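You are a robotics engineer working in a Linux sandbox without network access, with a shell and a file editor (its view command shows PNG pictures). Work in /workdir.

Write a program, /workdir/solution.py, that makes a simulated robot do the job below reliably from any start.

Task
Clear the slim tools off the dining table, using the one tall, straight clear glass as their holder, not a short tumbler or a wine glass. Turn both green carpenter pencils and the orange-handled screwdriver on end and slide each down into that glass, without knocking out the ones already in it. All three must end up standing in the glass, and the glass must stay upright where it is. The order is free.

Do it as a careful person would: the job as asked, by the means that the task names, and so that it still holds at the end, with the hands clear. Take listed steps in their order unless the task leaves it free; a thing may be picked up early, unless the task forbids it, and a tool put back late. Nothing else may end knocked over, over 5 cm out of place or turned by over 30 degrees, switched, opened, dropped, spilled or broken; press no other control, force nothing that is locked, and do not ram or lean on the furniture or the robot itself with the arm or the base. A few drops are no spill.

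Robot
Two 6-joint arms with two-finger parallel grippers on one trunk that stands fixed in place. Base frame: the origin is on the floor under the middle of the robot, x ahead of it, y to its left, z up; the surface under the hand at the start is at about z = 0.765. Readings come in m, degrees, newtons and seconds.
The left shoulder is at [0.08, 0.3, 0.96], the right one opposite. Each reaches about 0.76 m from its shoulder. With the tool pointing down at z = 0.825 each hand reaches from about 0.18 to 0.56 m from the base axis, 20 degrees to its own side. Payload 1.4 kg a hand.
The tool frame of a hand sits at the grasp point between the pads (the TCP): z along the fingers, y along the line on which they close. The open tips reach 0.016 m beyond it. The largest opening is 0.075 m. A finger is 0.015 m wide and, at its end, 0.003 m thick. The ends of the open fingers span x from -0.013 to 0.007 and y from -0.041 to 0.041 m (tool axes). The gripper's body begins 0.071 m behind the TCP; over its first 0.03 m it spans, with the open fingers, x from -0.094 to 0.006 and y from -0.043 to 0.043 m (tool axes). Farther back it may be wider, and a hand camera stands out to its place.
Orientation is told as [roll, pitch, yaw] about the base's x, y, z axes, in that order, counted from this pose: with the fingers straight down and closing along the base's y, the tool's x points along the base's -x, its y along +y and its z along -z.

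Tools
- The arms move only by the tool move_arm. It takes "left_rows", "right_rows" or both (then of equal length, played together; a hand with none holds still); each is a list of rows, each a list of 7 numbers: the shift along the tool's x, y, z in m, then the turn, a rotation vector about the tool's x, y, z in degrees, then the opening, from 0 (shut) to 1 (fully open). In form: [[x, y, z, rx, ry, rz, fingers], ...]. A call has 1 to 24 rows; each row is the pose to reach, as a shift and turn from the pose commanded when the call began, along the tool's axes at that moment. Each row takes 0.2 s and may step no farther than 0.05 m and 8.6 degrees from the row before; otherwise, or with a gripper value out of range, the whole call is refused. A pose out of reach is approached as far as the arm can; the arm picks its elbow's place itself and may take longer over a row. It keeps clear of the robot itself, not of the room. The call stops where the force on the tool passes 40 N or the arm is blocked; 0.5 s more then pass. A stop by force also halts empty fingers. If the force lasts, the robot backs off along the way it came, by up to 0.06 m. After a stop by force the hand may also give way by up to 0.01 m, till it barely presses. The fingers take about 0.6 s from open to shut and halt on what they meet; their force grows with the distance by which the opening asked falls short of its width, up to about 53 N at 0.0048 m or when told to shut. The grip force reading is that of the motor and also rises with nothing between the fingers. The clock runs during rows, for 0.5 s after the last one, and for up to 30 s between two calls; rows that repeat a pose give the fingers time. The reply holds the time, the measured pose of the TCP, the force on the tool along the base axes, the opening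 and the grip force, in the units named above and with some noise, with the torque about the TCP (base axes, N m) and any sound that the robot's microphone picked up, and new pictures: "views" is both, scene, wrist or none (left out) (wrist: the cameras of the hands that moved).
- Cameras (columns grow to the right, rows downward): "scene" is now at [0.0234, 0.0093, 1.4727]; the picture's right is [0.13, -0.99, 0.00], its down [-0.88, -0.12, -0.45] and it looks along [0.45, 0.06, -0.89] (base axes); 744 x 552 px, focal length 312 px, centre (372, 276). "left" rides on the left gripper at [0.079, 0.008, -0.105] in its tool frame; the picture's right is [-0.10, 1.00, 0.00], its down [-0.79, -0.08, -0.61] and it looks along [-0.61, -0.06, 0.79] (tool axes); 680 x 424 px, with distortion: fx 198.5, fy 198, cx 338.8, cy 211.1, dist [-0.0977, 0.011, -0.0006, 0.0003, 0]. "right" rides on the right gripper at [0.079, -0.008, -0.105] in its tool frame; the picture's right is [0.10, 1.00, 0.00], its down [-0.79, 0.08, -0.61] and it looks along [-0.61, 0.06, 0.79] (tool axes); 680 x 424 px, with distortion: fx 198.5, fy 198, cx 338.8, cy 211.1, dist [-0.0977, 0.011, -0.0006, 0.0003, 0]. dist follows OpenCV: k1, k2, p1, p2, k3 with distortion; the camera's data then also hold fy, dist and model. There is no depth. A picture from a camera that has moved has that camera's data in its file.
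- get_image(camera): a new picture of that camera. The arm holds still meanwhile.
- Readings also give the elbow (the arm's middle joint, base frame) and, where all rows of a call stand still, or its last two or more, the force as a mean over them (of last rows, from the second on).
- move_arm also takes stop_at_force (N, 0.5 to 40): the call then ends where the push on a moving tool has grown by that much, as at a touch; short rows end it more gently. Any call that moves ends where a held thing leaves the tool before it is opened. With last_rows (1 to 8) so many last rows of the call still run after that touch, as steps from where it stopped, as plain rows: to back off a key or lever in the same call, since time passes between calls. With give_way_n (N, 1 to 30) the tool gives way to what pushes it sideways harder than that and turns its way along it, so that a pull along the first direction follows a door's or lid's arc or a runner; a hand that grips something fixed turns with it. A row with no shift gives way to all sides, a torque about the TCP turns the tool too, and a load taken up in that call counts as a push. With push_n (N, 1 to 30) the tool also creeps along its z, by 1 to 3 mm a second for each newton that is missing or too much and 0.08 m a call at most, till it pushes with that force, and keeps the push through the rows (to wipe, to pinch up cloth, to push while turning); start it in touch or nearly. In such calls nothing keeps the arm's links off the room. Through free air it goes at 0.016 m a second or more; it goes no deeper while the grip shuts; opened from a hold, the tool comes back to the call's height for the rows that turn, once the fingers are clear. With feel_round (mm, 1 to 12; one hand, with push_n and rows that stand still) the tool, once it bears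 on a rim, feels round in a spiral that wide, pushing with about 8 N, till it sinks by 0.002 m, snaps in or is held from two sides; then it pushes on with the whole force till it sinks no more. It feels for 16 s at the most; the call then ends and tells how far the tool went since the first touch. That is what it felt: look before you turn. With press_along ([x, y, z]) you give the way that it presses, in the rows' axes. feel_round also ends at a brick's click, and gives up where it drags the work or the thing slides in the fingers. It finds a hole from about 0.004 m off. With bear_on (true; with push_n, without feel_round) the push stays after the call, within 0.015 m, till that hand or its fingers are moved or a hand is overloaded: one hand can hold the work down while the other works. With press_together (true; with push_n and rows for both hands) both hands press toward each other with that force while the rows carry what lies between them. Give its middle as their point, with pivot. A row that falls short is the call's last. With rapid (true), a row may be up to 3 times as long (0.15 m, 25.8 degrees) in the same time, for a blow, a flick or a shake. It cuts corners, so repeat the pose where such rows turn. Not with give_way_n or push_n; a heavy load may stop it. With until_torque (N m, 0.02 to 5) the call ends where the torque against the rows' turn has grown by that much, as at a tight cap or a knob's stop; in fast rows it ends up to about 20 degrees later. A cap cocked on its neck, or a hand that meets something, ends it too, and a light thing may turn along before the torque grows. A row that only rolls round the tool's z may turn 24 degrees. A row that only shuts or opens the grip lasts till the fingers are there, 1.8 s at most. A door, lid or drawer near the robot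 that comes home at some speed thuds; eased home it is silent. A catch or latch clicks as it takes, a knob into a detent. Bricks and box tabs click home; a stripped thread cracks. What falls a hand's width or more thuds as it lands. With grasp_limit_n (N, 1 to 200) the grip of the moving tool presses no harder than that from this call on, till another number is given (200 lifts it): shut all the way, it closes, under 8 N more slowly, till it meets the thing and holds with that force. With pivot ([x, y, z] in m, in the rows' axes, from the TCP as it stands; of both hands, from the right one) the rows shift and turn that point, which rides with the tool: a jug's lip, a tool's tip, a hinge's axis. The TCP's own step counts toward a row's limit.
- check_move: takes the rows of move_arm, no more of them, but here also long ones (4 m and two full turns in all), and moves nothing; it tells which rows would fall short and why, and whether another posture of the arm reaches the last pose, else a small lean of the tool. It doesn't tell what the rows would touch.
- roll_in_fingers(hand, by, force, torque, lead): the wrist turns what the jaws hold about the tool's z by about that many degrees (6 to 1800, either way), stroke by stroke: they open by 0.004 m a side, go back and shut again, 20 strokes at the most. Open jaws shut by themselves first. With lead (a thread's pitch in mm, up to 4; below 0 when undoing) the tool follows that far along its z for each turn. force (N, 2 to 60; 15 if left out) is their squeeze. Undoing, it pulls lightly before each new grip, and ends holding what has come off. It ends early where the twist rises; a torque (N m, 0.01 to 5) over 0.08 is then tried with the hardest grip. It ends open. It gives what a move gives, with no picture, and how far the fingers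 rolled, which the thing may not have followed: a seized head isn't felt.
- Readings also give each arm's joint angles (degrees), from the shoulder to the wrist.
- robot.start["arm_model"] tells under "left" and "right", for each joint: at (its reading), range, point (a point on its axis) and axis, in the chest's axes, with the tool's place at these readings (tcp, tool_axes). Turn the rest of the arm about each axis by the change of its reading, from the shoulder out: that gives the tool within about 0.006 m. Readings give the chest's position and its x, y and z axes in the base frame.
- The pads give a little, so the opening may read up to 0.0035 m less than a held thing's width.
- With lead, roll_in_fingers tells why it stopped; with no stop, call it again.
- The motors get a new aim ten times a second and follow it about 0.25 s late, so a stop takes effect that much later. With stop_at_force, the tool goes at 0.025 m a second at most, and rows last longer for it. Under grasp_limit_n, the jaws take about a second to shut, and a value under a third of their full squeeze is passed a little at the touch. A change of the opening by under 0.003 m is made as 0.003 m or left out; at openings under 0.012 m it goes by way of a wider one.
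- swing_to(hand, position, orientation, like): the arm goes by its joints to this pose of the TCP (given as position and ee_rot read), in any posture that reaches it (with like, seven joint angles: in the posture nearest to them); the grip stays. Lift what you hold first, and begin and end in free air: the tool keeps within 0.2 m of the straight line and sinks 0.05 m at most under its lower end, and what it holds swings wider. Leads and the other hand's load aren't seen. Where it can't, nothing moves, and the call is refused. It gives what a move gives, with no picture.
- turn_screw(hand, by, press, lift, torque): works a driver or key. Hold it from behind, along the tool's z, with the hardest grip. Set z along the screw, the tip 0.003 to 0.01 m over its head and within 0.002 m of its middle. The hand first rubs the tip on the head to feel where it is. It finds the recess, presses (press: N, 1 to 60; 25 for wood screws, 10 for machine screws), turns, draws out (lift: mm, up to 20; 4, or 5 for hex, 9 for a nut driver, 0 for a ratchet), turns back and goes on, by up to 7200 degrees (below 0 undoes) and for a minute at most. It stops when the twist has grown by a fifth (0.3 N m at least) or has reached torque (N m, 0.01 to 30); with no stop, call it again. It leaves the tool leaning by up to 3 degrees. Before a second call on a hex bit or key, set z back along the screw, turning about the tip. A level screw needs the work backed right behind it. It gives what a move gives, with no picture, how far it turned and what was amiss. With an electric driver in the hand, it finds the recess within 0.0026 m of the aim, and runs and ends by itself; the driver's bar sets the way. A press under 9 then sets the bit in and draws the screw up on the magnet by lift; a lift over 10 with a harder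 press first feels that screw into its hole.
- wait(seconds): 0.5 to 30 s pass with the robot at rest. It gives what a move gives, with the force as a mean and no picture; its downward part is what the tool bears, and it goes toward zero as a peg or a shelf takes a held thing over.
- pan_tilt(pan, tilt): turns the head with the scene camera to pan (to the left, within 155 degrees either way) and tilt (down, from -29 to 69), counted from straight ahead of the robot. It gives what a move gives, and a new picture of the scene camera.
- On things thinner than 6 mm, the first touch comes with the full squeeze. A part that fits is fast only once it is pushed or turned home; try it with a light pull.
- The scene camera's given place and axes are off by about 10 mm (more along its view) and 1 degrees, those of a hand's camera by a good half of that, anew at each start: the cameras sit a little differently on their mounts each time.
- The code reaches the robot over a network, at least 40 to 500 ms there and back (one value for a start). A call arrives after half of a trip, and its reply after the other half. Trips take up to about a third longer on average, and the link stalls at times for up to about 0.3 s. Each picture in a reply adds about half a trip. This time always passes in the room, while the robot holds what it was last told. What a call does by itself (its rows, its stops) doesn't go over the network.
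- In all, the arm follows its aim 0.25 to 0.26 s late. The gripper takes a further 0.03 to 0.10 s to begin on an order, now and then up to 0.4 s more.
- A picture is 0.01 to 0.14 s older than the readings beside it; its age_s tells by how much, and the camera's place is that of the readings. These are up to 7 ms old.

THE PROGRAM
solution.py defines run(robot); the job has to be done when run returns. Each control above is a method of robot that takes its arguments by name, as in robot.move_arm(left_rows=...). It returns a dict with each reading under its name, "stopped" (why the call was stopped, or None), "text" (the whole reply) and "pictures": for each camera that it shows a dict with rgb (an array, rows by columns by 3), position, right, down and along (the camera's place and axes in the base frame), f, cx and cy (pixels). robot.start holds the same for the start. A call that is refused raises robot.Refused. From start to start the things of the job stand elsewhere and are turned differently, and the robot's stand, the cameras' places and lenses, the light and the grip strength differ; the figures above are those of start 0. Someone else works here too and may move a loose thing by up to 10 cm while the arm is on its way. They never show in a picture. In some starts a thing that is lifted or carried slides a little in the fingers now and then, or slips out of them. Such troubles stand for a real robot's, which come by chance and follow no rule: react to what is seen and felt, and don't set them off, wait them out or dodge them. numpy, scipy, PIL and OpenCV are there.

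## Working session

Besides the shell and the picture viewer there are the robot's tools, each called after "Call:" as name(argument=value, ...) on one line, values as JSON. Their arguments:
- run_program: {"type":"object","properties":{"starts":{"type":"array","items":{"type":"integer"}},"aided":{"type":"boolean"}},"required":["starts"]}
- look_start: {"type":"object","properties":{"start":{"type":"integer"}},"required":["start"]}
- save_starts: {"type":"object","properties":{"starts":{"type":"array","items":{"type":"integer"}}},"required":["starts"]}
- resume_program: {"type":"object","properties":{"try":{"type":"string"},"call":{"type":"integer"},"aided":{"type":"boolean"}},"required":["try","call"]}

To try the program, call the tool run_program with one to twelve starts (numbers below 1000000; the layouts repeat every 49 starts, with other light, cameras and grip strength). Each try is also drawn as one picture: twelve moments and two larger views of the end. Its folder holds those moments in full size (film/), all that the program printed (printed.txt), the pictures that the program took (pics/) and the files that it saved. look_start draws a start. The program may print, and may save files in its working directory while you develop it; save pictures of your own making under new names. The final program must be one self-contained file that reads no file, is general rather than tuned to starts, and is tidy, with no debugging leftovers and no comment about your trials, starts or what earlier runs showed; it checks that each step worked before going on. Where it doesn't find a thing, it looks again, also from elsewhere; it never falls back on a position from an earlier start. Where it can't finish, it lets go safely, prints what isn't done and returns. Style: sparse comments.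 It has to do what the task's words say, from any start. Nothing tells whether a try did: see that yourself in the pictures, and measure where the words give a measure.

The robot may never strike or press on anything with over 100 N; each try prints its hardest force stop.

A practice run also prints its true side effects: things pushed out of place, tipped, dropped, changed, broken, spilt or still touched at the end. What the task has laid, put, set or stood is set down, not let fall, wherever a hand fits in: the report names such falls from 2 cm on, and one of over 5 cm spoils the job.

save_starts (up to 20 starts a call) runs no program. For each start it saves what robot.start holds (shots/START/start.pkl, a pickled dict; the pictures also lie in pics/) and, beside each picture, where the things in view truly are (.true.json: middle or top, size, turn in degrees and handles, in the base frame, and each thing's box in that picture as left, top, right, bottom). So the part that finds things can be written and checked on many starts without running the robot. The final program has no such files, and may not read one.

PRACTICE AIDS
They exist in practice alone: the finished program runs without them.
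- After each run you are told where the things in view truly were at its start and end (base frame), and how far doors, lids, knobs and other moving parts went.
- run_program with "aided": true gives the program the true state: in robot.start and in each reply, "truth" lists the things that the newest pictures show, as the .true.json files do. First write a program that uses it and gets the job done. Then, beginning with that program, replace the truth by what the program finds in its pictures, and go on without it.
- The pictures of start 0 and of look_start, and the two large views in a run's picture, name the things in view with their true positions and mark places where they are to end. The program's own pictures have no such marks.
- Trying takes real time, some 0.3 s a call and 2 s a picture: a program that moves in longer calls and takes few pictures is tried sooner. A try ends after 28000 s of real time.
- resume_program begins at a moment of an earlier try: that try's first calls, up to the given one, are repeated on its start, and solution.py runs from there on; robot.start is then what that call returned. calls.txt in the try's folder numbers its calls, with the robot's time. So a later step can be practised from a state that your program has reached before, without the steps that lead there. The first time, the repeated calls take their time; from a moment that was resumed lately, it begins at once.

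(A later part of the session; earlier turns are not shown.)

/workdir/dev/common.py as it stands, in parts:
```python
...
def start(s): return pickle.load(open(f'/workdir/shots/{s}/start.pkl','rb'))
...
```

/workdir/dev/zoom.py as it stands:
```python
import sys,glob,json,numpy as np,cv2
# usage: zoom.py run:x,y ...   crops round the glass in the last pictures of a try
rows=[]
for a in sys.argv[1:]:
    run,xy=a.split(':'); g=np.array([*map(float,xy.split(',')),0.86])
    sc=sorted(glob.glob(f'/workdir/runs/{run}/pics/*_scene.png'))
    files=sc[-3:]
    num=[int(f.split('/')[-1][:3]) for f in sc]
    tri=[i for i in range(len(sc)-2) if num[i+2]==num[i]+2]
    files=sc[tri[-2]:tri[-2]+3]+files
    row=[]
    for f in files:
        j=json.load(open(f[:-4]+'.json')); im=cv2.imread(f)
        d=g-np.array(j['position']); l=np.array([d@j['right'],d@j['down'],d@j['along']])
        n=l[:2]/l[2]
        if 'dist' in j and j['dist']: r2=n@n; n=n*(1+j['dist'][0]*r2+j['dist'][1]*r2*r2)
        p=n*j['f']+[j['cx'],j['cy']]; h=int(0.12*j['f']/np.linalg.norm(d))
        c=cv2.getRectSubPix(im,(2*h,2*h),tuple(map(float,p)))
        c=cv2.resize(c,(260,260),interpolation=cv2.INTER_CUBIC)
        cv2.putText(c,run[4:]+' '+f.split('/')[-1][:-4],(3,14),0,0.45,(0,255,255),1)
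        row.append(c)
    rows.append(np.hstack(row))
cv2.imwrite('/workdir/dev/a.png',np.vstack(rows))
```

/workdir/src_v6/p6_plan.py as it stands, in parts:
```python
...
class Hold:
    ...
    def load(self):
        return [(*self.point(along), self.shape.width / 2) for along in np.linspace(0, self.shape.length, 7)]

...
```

View /workdir/dev/b.png

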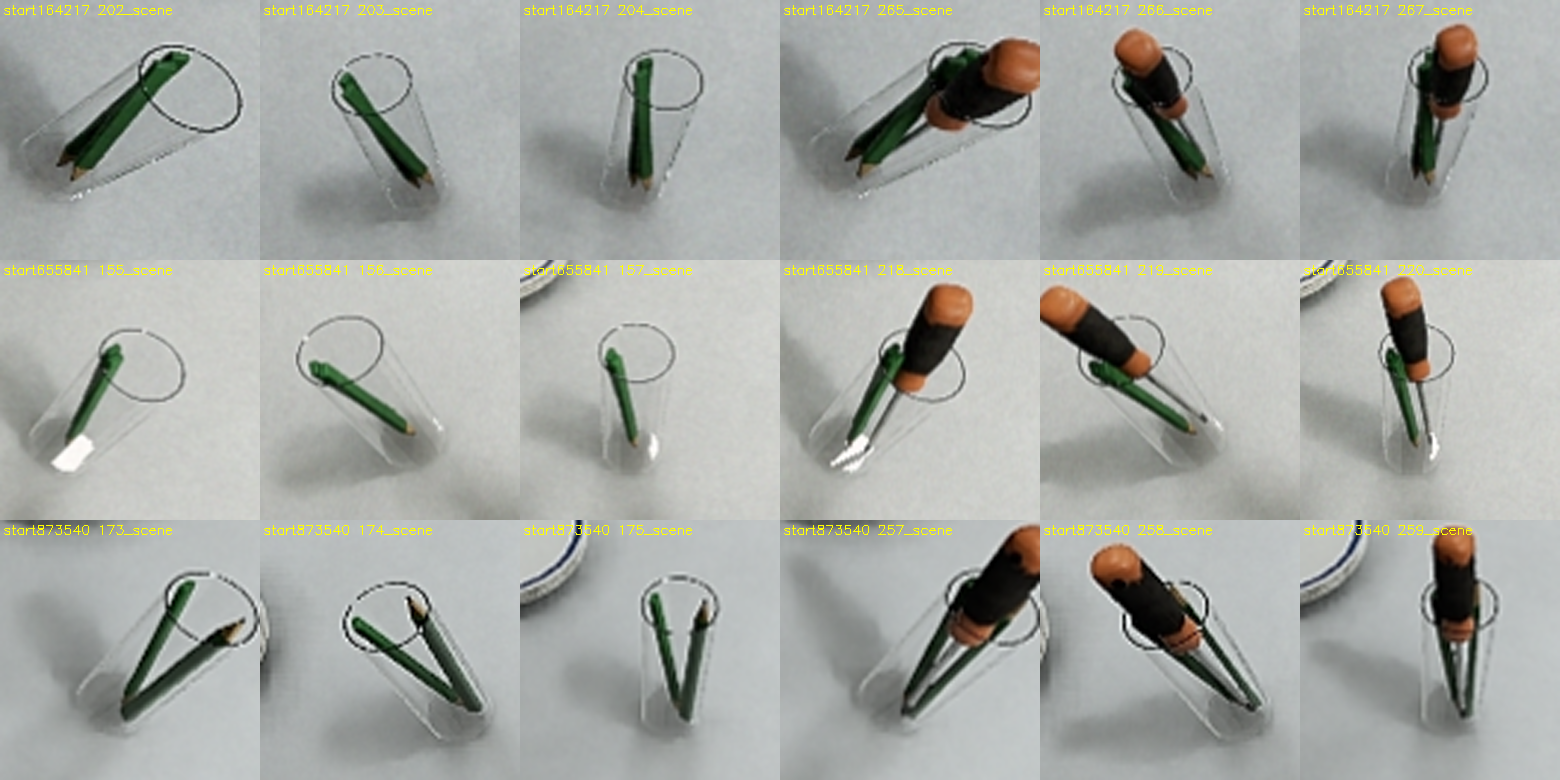

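View /workdir/dev/a.png

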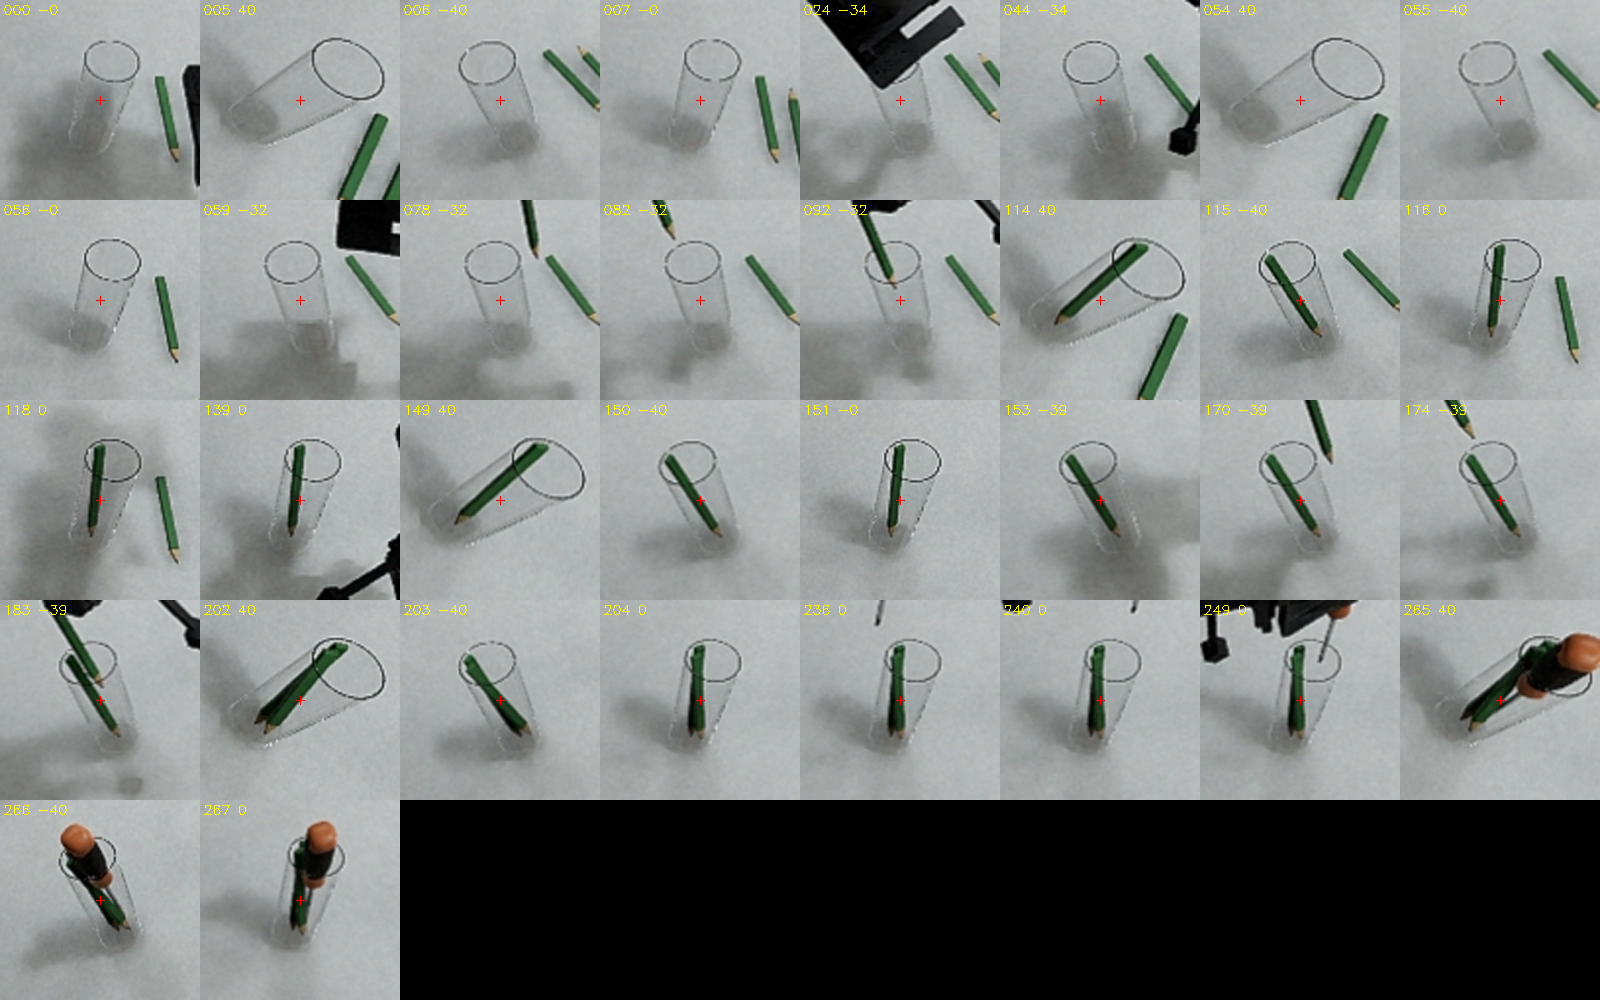

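Call:
run_program(starts=[116015,223326,714748,203924,212843,3369,9055,336817,346471,266799,267830,465008])

```text
start 116015: the program ran to its end; ended at 439 s after 208 calls; force stops 1, the hardest at 40 N; side effects: none; picture: runs/038_start116015/film.png
truly, at the start (base frame, m): carpenter pencil middle [0.384, -0.191, 0.768], turned 169.0 degrees; tall glass middle [0.519, -0.09, 0.84], turned 97.0 degrees; carpenter pencil middle [0.398, -0.283, 0.768], turned -30.0 degrees; cross screwdriver middle [0.514, 0.252, 0.78], turned 127.0 degrees; vegetable oil bottle middle [0.6, -0.536, 0.905], turned 101.0 degrees; lid middle [0.6, -0.536, 1.036], turned 101.0 degrees; elderflower bottle middle [0.6, -0.624, 0.918], turned 109.0 degrees; lid middle [0.6, -0.624, 1.06], turned 109.0 degrees; blue-rimmed plate middle [0.785, 0.15, 0.786], turned 89.0 degrees; blue-rimmed plate middle [0.784, 0.15, 0.78], turned 91.0 degrees; blue-rimmed plate middle [0.784, 0.151, 0.773], turned 91.0 degrees; bottle tray middle [0.6, -0.67, 0.775], turned 90.0 degrees
truly, at the end (base frame, m): carpenter pencil middle [0.522, -0.08, 0.847], turned -123.0 degrees; tall glass middle [0.519, -0.09, 0.84], turned 97.0 degrees; carpenter pencil middle [0.528, -0.09, 0.847], turned -113.0 degrees; cross screwdriver middle [0.522, -0.096, 0.878], turned 180.0 degrees
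Setback: the left arm was stopped: stopped in row 15 (left hand): the force on the tool passed its limit at 40 N (the readings are from after the stop); the commanded pose is now the measured one
All three stand in the glass.

start 223326: the program ran to its end; ended at 534 s after 232 calls; force stops 0; side effects: none; picture: runs/038_start223326/film.png
truly, at the start (base frame, m): carpenter pencil middle [0.34, -0.187, 0.768], turned -159.0 degrees; tall glass middle [0.438, -0.075, 0.84], turned -91.0 degrees; carpenter pencil middle [0.486, -0.335, 0.768], turned 131.0 degrees; cross screwdriver middle [0.328, 0.096, 0.78], turned 8.0 degrees; vegetable oil bottle middle [0.6, -0.536, 0.905], turned 101.0 degrees; lid middle [0.6, -0.536, 1.036], turned 101.0 degrees; elderflower bottle middle [0.6, -0.624, 0.918], turned 109.0 degrees; lid middle [0.6, -0.624, 1.06], turned 109.0 degrees; blue-rimmed plate middle [0.785, 0.15, 0.786], turned 89.0 degrees; blue-rimmed plate middle [0.784, 0.15, 0.78], turned 91.0 degrees; blue-rimmed plate middle [0.784, 0.151, 0.773], turned 91.0 degrees; bottle tray middle [0.6, -0.67, 0.775], turned 90.0 degrees
truly, at the end (base frame, m): carpenter pencil middle [0.441, -0.064, 0.847], turned -107.0 degrees; tall glass middle [0.438, -0.075, 0.84], turned -91.0 degrees; carpenter pencil middle [0.447, -0.075, 0.847], turned 66.0 degrees; cross screwdriver middle [0.428, -0.073, 0.877], turned -86.0 degrees
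All three stand in the glass.

start 714748: the program ran to its end; ended at 408 s after 196 calls; force stops 0; side effects: none; picture: runs/038_start714748/film.png
truly, at the start (base frame, m): carpenter pencil middle [0.407, -0.42, 0.768], turned -177.0 degrees; tall glass middle [0.505, -0.22, 0.84], turned -8.0 degrees; carpenter pencil middle [0.33, -0.562, 0.768], turned 35.0 degrees; cross screwdriver middle [0.328, 0.075, 0.78], turned -94.0 degrees; vegetable oil bottle middle [0.55, -0.586, 0.905], turned 101.0 degrees; lid middle [0.55, -0.586, 1.036], turned 101.0 degrees; elderflower bottle middle [0.55, -0.674, 0.918], turned 109.0 degrees; blue-rimmed plate middle [0.735, 0.1, 0.786], turned 89.0 degrees; blue-rimmed plate middle [0.734, 0.1, 0.78], turned 91.0 degrees; blue-rimmed plate middle [0.734, 0.101, 0.773], turned 91.0 degrees; lid middle [0.55, -0.674, 1.06], turned 109.0 degrees
truly, at the end (base frame, m): carpenter pencil middle [0.514, -0.211, 0.847], turned -132.0 degrees; tall glass middle [0.505, -0.22, 0.84], turned -8.0 degrees; carpenter pencil middle [0.513, -0.218, 0.847], turned -149.0 degrees; cross screwdriver middle [0.495, -0.214, 0.878], turned -103.0 degrees
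Setback: the right arm was stopped: stopped in row 5 (right hand): the held thing left the tool; the commanded pose is now the measured one
All three stand in the glass.

start 203924: the program ran to its end; ended at 480 s after 207 calls; force stops 0; side effects: none; picture: runs/038_start203924/film.png
truly, at the start (base frame, m): carpenter pencil middle [0.356, 0.001, 0.768], turned -154.0 degrees; tall glass middle [0.442, 0.103, 0.84], turned 1.0 degrees; carpenter pencil middle [0.297, -0.3, 0.768], turned 61.0 degrees; cross screwdriver middle [0.349, 0.331, 0.78], turned -127.0 degrees; vegetable oil bottle middle [0.6, -0.536, 0.905], turned 101.0 degrees; lid middle [0.6, -0.536, 1.036], turned 101.0 degrees; elderflower bottle middle [0.6, -0.624, 0.918], turned 109.0 degrees; lid middle [0.6, -0.624, 1.06], turned 109.0 degrees; blue-rimmed plate middle [0.785, 0.15, 0.786], turned 89.0 degrees; blue-rimmed plate middle [0.784, 0.15, 0.78], turned 91.0 degrees; blue-rimmed plate middle [0.784, 0.151, 0.773], turned 91.0 degrees; bottle tray middle [0.6, -0.67, 0.775], turned 90.0 degrees
truly, at the end (base frame, m): carpenter pencil middle [0.446, 0.114, 0.847], turned -103.0 degrees; tall glass middle [0.442, 0.103, 0.84], turned 1.0 degrees; carpenter pencil middle [0.44, 0.106, 0.847], turned 69.0 degrees; cross screwdriver middle [0.437, 0.099, 0.877], turned -16.0 degrees
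All three stand in the glass.

start 212843: the program ran to its end; ended at 732 s after 319 calls; force stops 0; side effects: none; picture: runs/038_start212843/film.png
truly, at the start (base frame, m): carpenter pencil middle [0.552, -0.097, 0.768], turned 165.0 degrees; tall glass middle [0.703, -0.019, 0.84], turned -32.0 degrees; carpenter pencil middle [0.543, -0.401, 0.768], turned 114.0 degrees; cross screwdriver middle [0.498, 0.351, 0.78], turned -35.0 degrees; vegetable oil bottle middle [0.6, -0.536, 0.905], turned 101.0 degrees; lid middle [0.6, -0.536, 1.036], turned 101.0 degrees; elderflower bottle middle [0.6, -0.624, 0.918], turned 109.0 degrees; lid middle [0.6, -0.624, 1.06], turned 109.0 degrees; blue-rimmed plate middle [0.785, 0.15, 0.786], turned 89.0 degrees; blue-rimmed plate middle [0.784, 0.15, 0.78], turned 91.0 degrees; blue-rimmed plate middle [0.784, 0.151, 0.773], turned 91.0 degrees; bottle tray middle [0.6, -0.67, 0.775], turned 90.0 degrees
truly, at the end (base frame, m): carpenter pencil middle [0.695, -0.014, 0.847], turned -78.0 degrees; tall glass middle [0.703, -0.019, 0.84], turned -32.0 degrees; cross screwdriver middle [0.697, -0.03, 0.877], turned -23.0 degrees
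Setback: the pencil is no longer where it was
Setback: the screwdriver cannot be brought to the glass as it is held
Setback: the screwdriver cannot be brought to the glass as it is held
Setback: the screwdriver cannot be brought to the glass as it is held
All three stand in the glass.

start 3369: the program ran to its end; ended at 415 s after 206 calls; force stops 0; side effects: none; picture: runs/038_start3369/film.png
truly, at the start (base frame, m): carpenter pencil middle [0.333, -0.36, 0.768], turned -49.0 degrees; tall glass middle [0.406, -0.136, 0.84], turned -48.0 degrees; carpenter pencil middle [0.485, -0.378, 0.768], turned 8.0 degrees; cross screwdriver middle [0.409, 0.15, 0.78], turned 143.0 degrees; vegetable oil bottle middle [0.6, -0.536, 0.905], turned 101.0 degrees; lid middle [0.6, -0.536, 1.036], turned 101.0 degrees; elderflower bottle middle [0.6, -0.624, 0.918], turned 109.0 degrees; lid middle [0.6, -0.624, 1.06], turned 109.0 degrees; blue-rimmed plate middle [0.785, 0.15, 0.786], turned 89.0 degrees; blue-rimmed plate middle [0.784, 0.15, 0.78], turned 91.0 degrees; blue-rimmed plate middle [0.784, 0.151, 0.773], turned 91.0 degrees; bottle tray middle [0.6, -0.67, 0.775], turned 90.0 degrees
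truly, at the end (base frame, m): carpenter pencil middle [0.411, -0.126, 0.847], turned -100.0 degrees; tall glass middle [0.406, -0.136, 0.84], turned -48.0 degrees; carpenter pencil middle [0.406, -0.133, 0.847], turned -131.0 degrees; cross screwdriver middle [0.399, -0.138, 0.877], turned -27.0 degrees
All three stand in the glass.

start 9055: the program ran to its end; ended at 445 s after 205 calls; force stops 0; side effects: none; picture: runs/038_start9055/film.png
truly, at the start (base frame, m): carpenter pencil middle [0.435, -0.355, 0.768], turned -73.0 degrees; tall glass middle [0.412, -0.223, 0.84], turned -10.0 degrees; carpenter pencil middle [0.517, -0.445, 0.768], turned -113.0 degrees; cross screwdriver middle [0.359, -0.038, 0.78], turned 40.0 degrees; vegetable oil bottle middle [0.6, -0.586, 0.905], turned 101.0 degrees; elderflower bottle middle [0.6, -0.674, 0.918], turned 109.0 degrees; condiment bottle middle [0.6, -0.762, 0.885], turned 85.0 degrees; bottle tray middle [0.6, -0.72, 0.775], turned 90.0 degrees; lid middle [0.6, -0.586, 1.036], turned 101.0 degrees; blue-rimmed plate middle [0.785, 0.1, 0.786], turned 89.0 degrees
truly, at the end (base frame, m): carpenter pencil middle [0.419, -0.213, 0.847], turned -116.0 degrees; tall glass middle [0.412, -0.223, 0.84], turned -10.0 degrees; carpenter pencil middle [0.419, -0.223, 0.847], turned -149.0 degrees; cross screwdriver middle [0.411, -0.228, 0.879], turned 136.0 degrees
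All three stand in the glass.

start 336817: the program ran to its end; ended at 343 s after 174 calls; force stops 0; side effects: none; picture: runs/038_start336817/film.png
truly, at the start (base frame, m): carpenter pencil middle [0.368, -0.321, 0.768], turned -103.0 degrees; tall glass middle [0.441, -0.063, 0.84], turned 125.0 degrees; carpenter pencil middle [0.346, -0.481, 0.768], turned 118.0 degrees; cross screwdriver middle [0.337, 0.076, 0.78], turned 83.0 degrees; vegetable oil bottle middle [0.6, -0.536, 0.905], turned 101.0 degrees; lid middle [0.6, -0.536, 1.036], turned 101.0 degrees; elderflower bottle middle [0.6, -0.624, 0.918], turned 109.0 degrees; lid middle [0.6, -0.624, 1.06], turned 109.0 degrees; blue-rimmed plate middle [0.785, 0.15, 0.786], turned 89.0 degrees; blue-rimmed plate middle [0.784, 0.15, 0.78], turned 91.0 degrees; blue-rimmed plate middle [0.784, 0.151, 0.773], turned 91.0 degrees; bottle tray middle [0.6, -0.67, 0.775], turned 90.0 degrees
truly, at the end (base frame, m): carpenter pencil middle [0.446, -0.051, 0.847], turned -108.0 degrees; tall glass middle [0.441, -0.063, 0.84], turned 125.0 degrees; carpenter pencil middle [0.435, -0.053, 0.847], turned -115.0 degrees; cross screwdriver middle [0.447, -0.062, 0.878], turned -159.0 degrees
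All three stand in the glass.

start 346471: the program ran to its end; ended at 407 s after 180 calls; force stops 0; side effects: none; picture: runs/038_start346471/film.png
truly, at the start (base frame, m): carpenter pencil middle [0.473, -0.243, 0.768], turned 96.0 degrees; tall glass middle [0.575, -0.171, 0.84], turned -153.0 degrees; carpenter pencil middle [0.407, -0.496, 0.768], turned -120.0 degrees; cross screwdriver middle [0.36, 0.101, 0.78], turned -81.0 degrees; vegetable oil bottle middle [0.6, -0.586, 0.905], turned 101.0 degrees; lid middle [0.6, -0.586, 1.036], turned 101.0 degrees; elderflower bottle middle [0.6, -0.674, 0.918], turned 109.0 degrees; blue-rimmed plate middle [0.785, 0.1, 0.786], turned 89.0 degrees; blue-rimmed plate middle [0.784, 0.1, 0.78], turned 91.0 degrees; blue-rimmed plate middle [0.784, 0.101, 0.773], turned 91.0 degrees
truly, at the end (base frame, m): carpenter pencil middle [0.585, -0.168, 0.847], turned -164.0 degrees; tall glass middle [0.575, -0.171, 0.84], turned -153.0 degrees; cross screwdriver middle [0.563, -0.171, 0.877], turned -79.0 degrees
All three stand in the glass.

start 266799: the program ran to its end; ended at 639 s after 275 calls; force stops 0; side effects: none; picture: runs/038_start266799/film.png
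truly, at the start (base frame, m): carpenter pencil middle [0.451, -0.358, 0.768], turned 179.0 degrees; tall glass middle [0.597, -0.172, 0.84], turned 138.0 degrees; carpenter pencil middle [0.432, -0.427, 0.768], turned 172.0 degrees; cross screwdriver middle [0.467, 0.02, 0.78], turned -1.0 degrees; vegetable oil bottle middle [0.6, -0.536, 0.905], turned 101.0 degrees; lid middle [0.6, -0.536, 1.036], turned 101.0 degrees; elderflower bottle middle [0.6, -0.624, 0.918], turned 109.0 degrees; lid middle [0.6, -0.624, 1.06], turned 109.0 degrees; blue-rimmed plate middle [0.785, 0.15, 0.786], turned 89.0 degrees; blue-rimmed plate middle [0.784, 0.15, 0.78], turned 91.0 degrees; bottle tray middle [0.6, -0.67, 0.775], turned 90.0 degrees; blue-rimmed plate middle [0.784, 0.151, 0.773], turned 91.0 degrees
truly, at the end (base frame, m): tall glass middle [0.597, -0.172, 0.84], turned 138.0 degrees; carpenter pencil middle [0.612, -0.168, 0.848], turned -155.0 degrees; cross screwdriver middle [0.59, -0.18, 0.878], turned 87.0 degrees
Setback: the pencil is no longer where it was
All three stand in the glass.

start 267830: the program ran to its end; ended at 401 s after 191 calls; force stops 0; side effects: none; picture: runs/038_start267830/film.png
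truly, at the start (base frame, m): carpenter pencil middle [0.43, -0.318, 0.768], turned 36.0 degrees; tall glass middle [0.485, -0.073, 0.84], turned -82.0 degrees; carpenter pencil middle [0.268, -0.445, 0.768], turned -86.0 degrees; cross screwdriver middle [0.352, 0.161, 0.78], turned -107.0 degrees; vegetable oil bottle middle [0.55, -0.586, 0.905], turned 101.0 degrees; lid middle [0.55, -0.586, 1.036], turned 101.0 degrees; elderflower bottle middle [0.55, -0.674, 0.918], turned 109.0 degrees; blue-rimmed plate middle [0.735, 0.1, 0.786], turned 89.0 degrees; blue-rimmed plate middle [0.734, 0.1, 0.78], turned 91.0 degrees; blue-rimmed plate middle [0.734, 0.101, 0.773], turned 91.0 degrees; lid middle [0.55, -0.674, 1.06], turned 109.0 degrees
truly, at the end (base frame, m): carpenter pencil middle [0.476, -0.062, 0.847], turned 56.0 degrees; tall glass middle [0.485, -0.073, 0.84], turned -82.0 degrees; carpenter pencil middle [0.492, -0.065, 0.847], turned -115.0 degrees; cross screwdriver middle [0.475, -0.073, 0.876], turned -64.0 degrees
Setback: the pencil is no longer where it was
All three stand in the glass.

start 465008: the program ran to its end; ended at 583 s after 240 calls; force stops 0; side effects: none; picture: runs/038_start465008/film.png
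truly, at the start (base frame, m): carpenter pencil middle [0.502, -0.3, 0.768], turned -67.0 degrees; tall glass middle [0.406, -0.187, 0.84], turned 132.0 degrees; carpenter pencil middle [0.444, -0.45, 0.768], turned 76.0 degrees; cross screwdriver middle [0.536, 0.052, 0.78], turned 75.0 degrees; vegetable oil bottle middle [0.6, -0.536, 0.905], turned 101.0 degrees; lid middle [0.6, -0.536, 1.036], turned 101.0 degrees; elderflower bottle middle [0.6, -0.624, 0.918], turned 109.0 degrees; lid middle [0.6, -0.624, 1.06], turned 109.0 degrees; blue-rimmed plate middle [0.785, 0.15, 0.786], turned 89.0 degrees; blue-rimmed plate middle [0.784, 0.15, 0.78], turned 91.0 degrees; blue-rimmed plate middle [0.784, 0.151, 0.773], turned 91.0 degrees; bottle tray middle [0.6, -0.67, 0.775], turned 90.0 degrees
truly, at the end (base frame, m): carpenter pencil middle [0.412, -0.177, 0.847], turned -88.0 degrees; tall glass middle [0.406, -0.187, 0.84], turned 132.0 degrees; carpenter pencil middle [0.412, -0.186, 0.847], turned -156.0 degrees; cross screwdriver middle [0.397, -0.183, 0.877], turned -96.0 degrees
All three stand in the glass.
```

```bash
cd /workdir; OMP_NUM_THREADS=1 python3 dev/zoom.py 038_start212843:0.703,-0.019 038_start346471:0.575,-0.171 038_start266799:0.597,-0.172; cat runs/038_start116015/calls.txt | awk '{printf "%s %s %s| ", $1,$2,substr($4,1,1)} END{print ""}'; ls runs/038_start116015/pics | grep png | sed 's/.png//' | tr '\n' ' '
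```

```text
1 5.4 m| 2 10.7 m| 3 12.5 p| 4 14.7 p| 5 16.6 p| 6 25.5 m| 7 29.9 m| 8 32.6 w| 9 32.7 g| 10 37.5 m| 11 40.1 w| 12 40.3 g| 13 43.5 m| 14 46.2 w| 15 46.4 g| 16 53.5 m| 17 57.6 m| 18 60.3 w| 19 60.4 g| 20 62.1 m| 21 64.8 w| 22 64.9 g| 23 66.9 m| 24 68.2 m| 25 69.5 m| 26 70.9 m| 27 72.6 m| 28 76.8 m| 29 80.0 m| 30 82.7 w| 31 82.8 g| 32 83.2 g| 33 86.0 m| 34 88.7 w| 35 88.8 g| 36 89.1 g| 37 90.7 m| 38 92.0 m| 39 93.3 m| 40 94.4 m| 41 95.5 m| 42 96.5 m| 43 99.2 w| 44 99.3 g| 45 99.6 g| 46 101.0 m| 47 102.0 m| 48 103.1 m| 49 104.2 m| 50 105.2 m| 51 106.3 m| 52 107.4 m| 53 108.8 m| 54 110.3 m| 55 112.2 m| 56 116.5 m| 57 120.0 m| 58 122.7 w| 59 122.8 g| 60 128.8 m| 61 133.4 m| 62 135.1 p| 63 137.3 p| 64 139.3 p| 65 150.7 m| 66 152.2 p| 67 155.2 w| 68 155.3 g| 69 162.8 m| 70 165.5 w| 71 165.7 g| 72 167.3 m| 73 170.0 w| 74 170.1 g| 75 172.0 m| 76 173.2 m| 77 174.5 m| 78 176.0 m| 79 177.7 m| 80 181.0 m| 81 183.7 w| 82 185.1 p| 83 185.5 g| 84 187.2 m| 85 188.9 m| 86 190.2 m| 87 191.7 m| 88 193.4 m| 89 197.6 m| 90 201.0 m| 91 202.7 p| 92 205.0 p| 93 206.7 p| 94 215.3 m| 95 216.8 p| 96 219.7 w| 97 219.8 g| 98 225.1 m| 99 227.7 w| 100 227.9 g| 101 229.6 m| 102 232.2 w| 103 232.4 g| 104 234.2 m| 105 235.5 m| 106 237.0 m| 107 238.7 m| 108 244.8 m| 109 247.5 w| 110 247.6 g| 111 247.9 g| 112 251.3 m| 113 253.9 w| 114 254.1 g| 115 254.4 g| 116 256.1 m| 117 257.4 m| 118 258.6 m| 119 259.9 m| 120 261.0 m| 121 262.3 m| 122 264.9 w| 123 265.1 g| 124 265.4 g| 125 267.1 m| 126 268.2 m| 127 269.3 m| 128 270.4 m| 129 271.5 m| 130 272.7 m| 131 273.8 m| 132 275.5 m| 133 276.9 m| 134 278.8 m| 135 282.8 m| 136 286.1 m| 137 288.8 w| 138 288.9 g| 139 294.8 m| 140 299.3 m| 141 301.2 p| 142 303.5 p| 143 305.2 p| 144 312.8 m| 145 317.1 m| 146 319.7 w| 147 319.9 g| 148 323.9 m| 149 326.6 w| 150 326.7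 g| 151 331.9 m| 152 332.0 g| 153 335.0 w| 154 335.2 g| 155 341.0 m| 156 347.0 m| 157 348.6 p| 158 350.8 p| 159 352.6 p| 160 361.3 m| 161 361.5 g| 162 364.4 w| 163 364.6 g| 164 367.9 m| 165 370.6 w| 166 370.8 g| 167 372.4 m| 168 375.1 w| 169 375.3 g| 170 377.7 m| 171 379.2 m| 172 380.9 m| 173 382.8 m| 174 386.9 m| 175 390.2 m| 176 392.9 w| 177 393.0 g| 178 393.4 g| 179 396.9 m| 180 399.5 w| 181 399.6 g| 182 399.9 g| 183 402.2 m| 184 403.4 m| 185 404.7 m| 186 405.8 m| 187 406.9 m| 188 407.9 m| 189 410.6 w| 190 410.8 g| 191 411.1 g| 192 413.1 m| 193 414.2 m| 194 415.3 m| 195 416.3 m| 196 417.4 m| 197 418.5 m| 198 419.6 m| 199 420.6 m| 200 421.7 m| 201 423.2 m| 202 424.5 m| 203 425.9 m| 204 427.6 m| 205 433.4 m| 206 435.0 p| 207 437.4 p| 208 439.2 p| 
000_left 000_right 000_scene 005_scene 006_scene 007_scene 013_right 017_right 021_right 027_right 030_right 042_scene 043_right 047_scene 048_right 057_scene 058_right 075_right 079_scene 080_scene 081_scene 084_scene 086_right 090_right 093_right 103_scene 104_right 113_scene 114_scene 115_scene 117_scene 119_right 122_right 126_right 134_scene 135_right 138_scene 139_right 147_scene 148_right 163_right 167_scene 168_scene 169_scene 173_left 177_left 179_scene 181_left 184_scene 185_scene 186_scene 188_scene 190_left 193_left 196_left 205_scene 206_left 209_scene 210_left 218_scene 219_left 235_scene 236_scene 237_scene 
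```

View /workdir/dev/a.png

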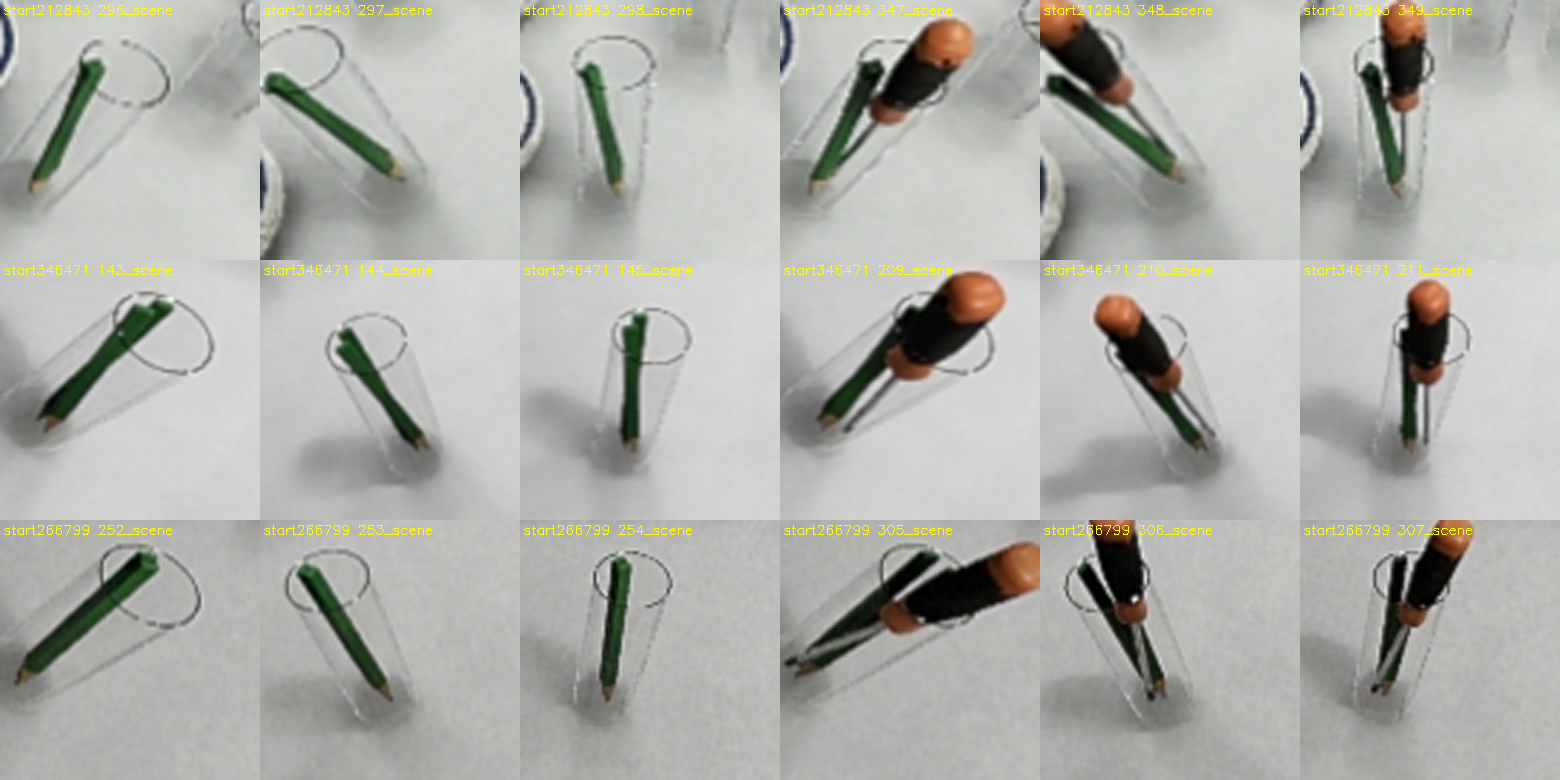

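View /workdir/runs/038_start116015/film.png

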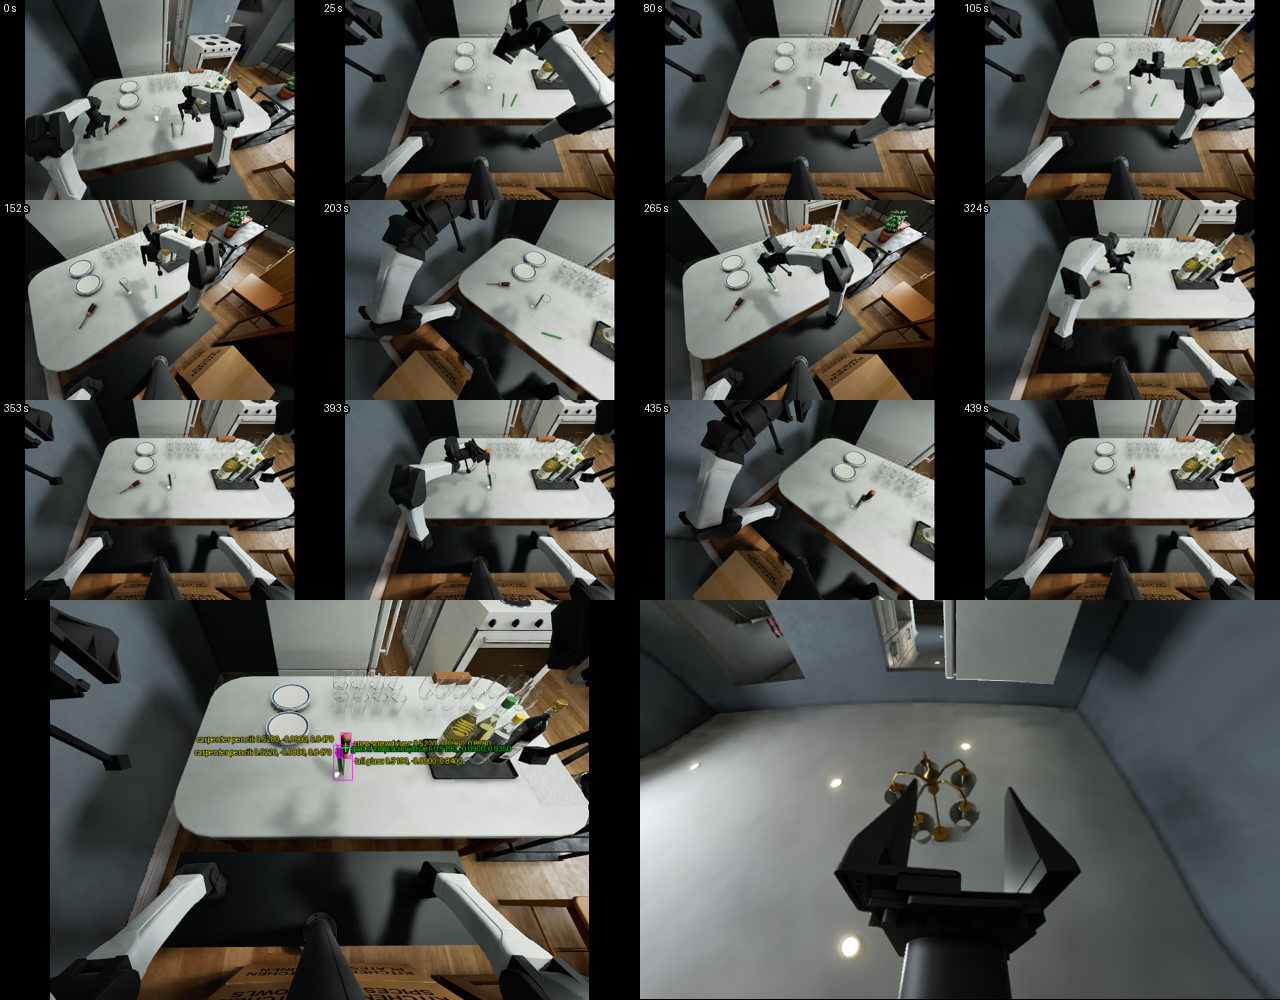

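```bash
cd /workdir; cat > dev/intoglass.py <<'E'
import sys,glob,json,numpy as np,cv2
rows=[]
for a in sys.argv[1:]:
    run,xy=a.split(':'); g=np.array([*map(float,xy.split(',')),0.88])
    fs=sorted(glob.glob(f'/workdir/runs/{run}/pics/*_left.png')+glob.glob(f'/workdir/runs/{run}/pics/*_right.png'))
    tiles=[]
    for f in fs:
        j=json.load(open(f[:-4]+'.json'))
        d=g-np.array(j['position']); l=np.array([d@j['right'],d@j['down'],d@j['along']])
        if l[2]<0.05 or np.linalg.norm(d)>0.33: continue
        n=l[:2]/l[2]; r2=n@n
        if r2>1.2: continue
        n=n*(1+j['dist'][0]*r2+j['dist'][1]*r2*r2)
        p=n*j['f']+[j['cx'],j['cy']]; h=int(0.08*j['f']/np.linalg.norm(d))
        c=cv2.resize(cv2.getRectSubPix(cv2.imread(f),(2*h,2*h),tuple(map(float,p))),(220,220),interpolation=cv2.INTER_CUBIC)
        cv2.putText(c,run[9:]+' '+f.split('/')[-1][:-4],(3,14),0,0.45,(0,255,255),1)
        tiles.append(c)
    tiles=tiles[-7:]
    while len(tiles)<7: tiles.append(tiles[0]*0)
    rows.append(np.hstack(tiles))
cv2.imwrite('/workdir/dev/a.png',np.vstack(rows))
E
python3 dev/intoglass.py 038_start212843:0.703,-0.019 038_start266799:0.597,-0.172 037_start655841:0.502,-0.021
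cat > solution.py <<'E'
def run(robot):
    print(robot.start["text"])
    robot.get_image(camera="scene")
    robot.get_image(camera="left")
E
```

```text
(no output)
```

View /workdir/dev/a.png

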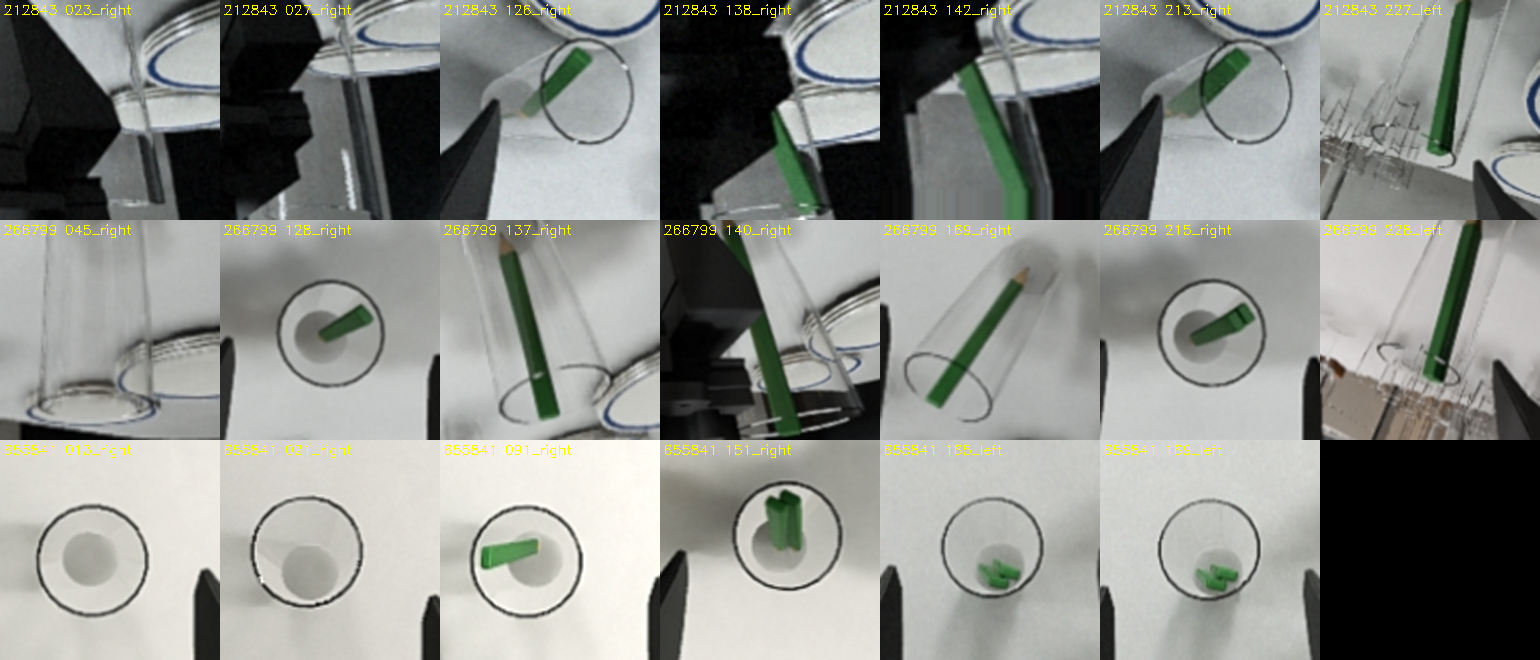

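Call:
resume_program(try="038_start116015", call=155)

```text
start 116015: the program ran to its end; ended at 342 s after 2 calls; force stops 1, the hardest at 40 N; side effects: none; picture: runs/039_start116015/film.png
truly, at the start (base frame, m): carpenter pencil middle [0.384, -0.191, 0.768], turned 169.0 degrees; tall glass middle [0.519, -0.09, 0.84], turned 97.0 degrees; carpenter pencil middle [0.398, -0.283, 0.768], turned -30.0 degrees; cross screwdriver middle [0.514, 0.252, 0.78], turned 127.0 degrees; vegetable oil bottle middle [0.6, -0.536, 0.905], turned 101.0 degrees; lid middle [0.6, -0.536, 1.036], turned 101.0 degrees; elderflower bottle middle [0.6, -0.624, 0.918], turned 109.0 degrees; lid middle [0.6, -0.624, 1.06], turned 109.0 degrees; blue-rimmed plate middle [0.785, 0.15, 0.786], turned 89.0 degrees; blue-rimmed plate middle [0.784, 0.15, 0.78], turned 91.0 degrees; blue-rimmed plate middle [0.784, 0.151, 0.773], turned 91.0 degrees; bottle tray middle [0.6, -0.67, 0.775], turned 90.0 degrees
truly, at the end (base frame, m): carpenter pencil middle [0.522, -0.081, 0.847], turned -120.0 degrees; tall glass middle [0.519, -0.09, 0.84], turned 97.0 degrees; carpenter pencil middle [0.526, -0.091, 0.847], turned -103.0 degrees; cross screwdriver middle [0.514, 0.252, 0.78], turned 127.0 degrees; blue-rimmed plate middle [0.785, 0.15, 0.786], turned 89.0 degrees; blue-rimmed plate middle [0.784, 0.15, 0.78], turned 91.0 degrees; blue-rimmed plate middle [0.784, 0.151, 0.773], turned 91.0 degrees; tumbler middle [0.911, -0.11, 0.813], turned 91.0 degrees
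time: 341.0
left_position: [0.5661, 0.1017, 0.864]
left_ee_rot: [-17.6, -9.5, 12.7]
left_force: [14.3, -3.4, 1.7]
left_moment: [0.03, 0.09, 0.03]
left_width: 0.061
left_finger_force: 0.1
left_joint angles: [15.9, 65.6, 0.0, 31.5, 66.2, 79.0, 28.7]
left_elbow: [0.3101, 0.229, 1.0692]
right_position: [0.303, -0.3032, 1.3832]
right_ee_rot: [179.0, -75.3, 179.9]
right_force: [-0.7, -0.1, 0.8]
right_moment: [-0.04, -0.02, 0.02]
right_width: 0.0747
right_finger_force: 0.0
right_joint angles: [0.0, -40.2, 0.0, 90.4, 25.1, 91.1, 0.0]
right_elbow: [-0.09, -0.2999, 1.162]
left joints allow a turn about the tool's z of: [150.0, -90.0]
chest position: [-0.0002, 0.0, 0.9601]
chest axes: [[1.0, 0.0, 0.0], [0.0, 1.0, 0.0], [0.0, 0.0, 1.0]]
head pan, tilt: [0.1, 61.9]
stops so far: 1, the hardest at 40 N
stopped in row 15 (left hand): the force on the tool passed its limit at 40 N (the readings are from after the stop); the commanded pose is now the measured one
```

```bash
cd /workdir; cp dev/final_037.py solution.py; wc -l solution.py; ls runs/039*/pics
```

```text
1736 solution.py
192_scene.json
192_scene.png
193_left.json
193_left.png
```

```bash
cd /workdir; python3 - <<'E'
import cv2,numpy as np,json
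a=cv2.imread('runs/039_start116015/pics/192_scene.png'); b=cv2.imread('runs/039_start116015/pics/193_left.png')
c=cv2.imread('runs/038_start116015/pics/179_scene.png'); d=cv2.imread('runs/038_start116015/pics/181_left.png')
def z(a): return cv2.resize(a[100:400,100:500],(800,600),interpolation=cv2.INTER_CUBIC)
def p(b): return cv2.copyMakeBorder(b,0,0,0,120,0)
cv2.imwrite('dev/a.png',np.vstack([np.hstack([z(c),z(a)]),np.hstack([p(d),p(b)])]))
for f in ['runs/038_start116015/pics/177_left','runs/038_start116015/pics/181_left','runs/039_start116015/pics/193_left','runs/038_start116015/pics/190_left','runs/038_start116015/pics/193_left']:
    j=json.load(open(f+'.json')); print(f,np.round(j['position'],4),np.round(j['along'],3),np.round(j['right'],3))
E
```

```text
runs/038_start116015/pics/177_left [ 0.4456 -0.0646  1.1444] [ 0.434 -0.011 -0.901] [-0.858  0.301 -0.417]
runs/038_start116015/pics/181_left [ 0.4589 -0.0494  1.1218] [ 0.504  0.011 -0.863] [-0.81   0.352 -0.469]
runs/039_start116015/pics/193_left [0.467  0.1201 0.9479] [ 0.778 -0.134 -0.614] [-0.061  0.956 -0.286]
runs/038_start116015/pics/190_left [0.4559 0.2541 1.0504] [ 0.677 -0.527 -0.514] [0.709 0.655 0.262]
runs/038_start116015/pics/193_left [0.5034 0.2697 0.9356] [ 0.418 -0.569 -0.708] [0.844 0.531 0.072]
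```

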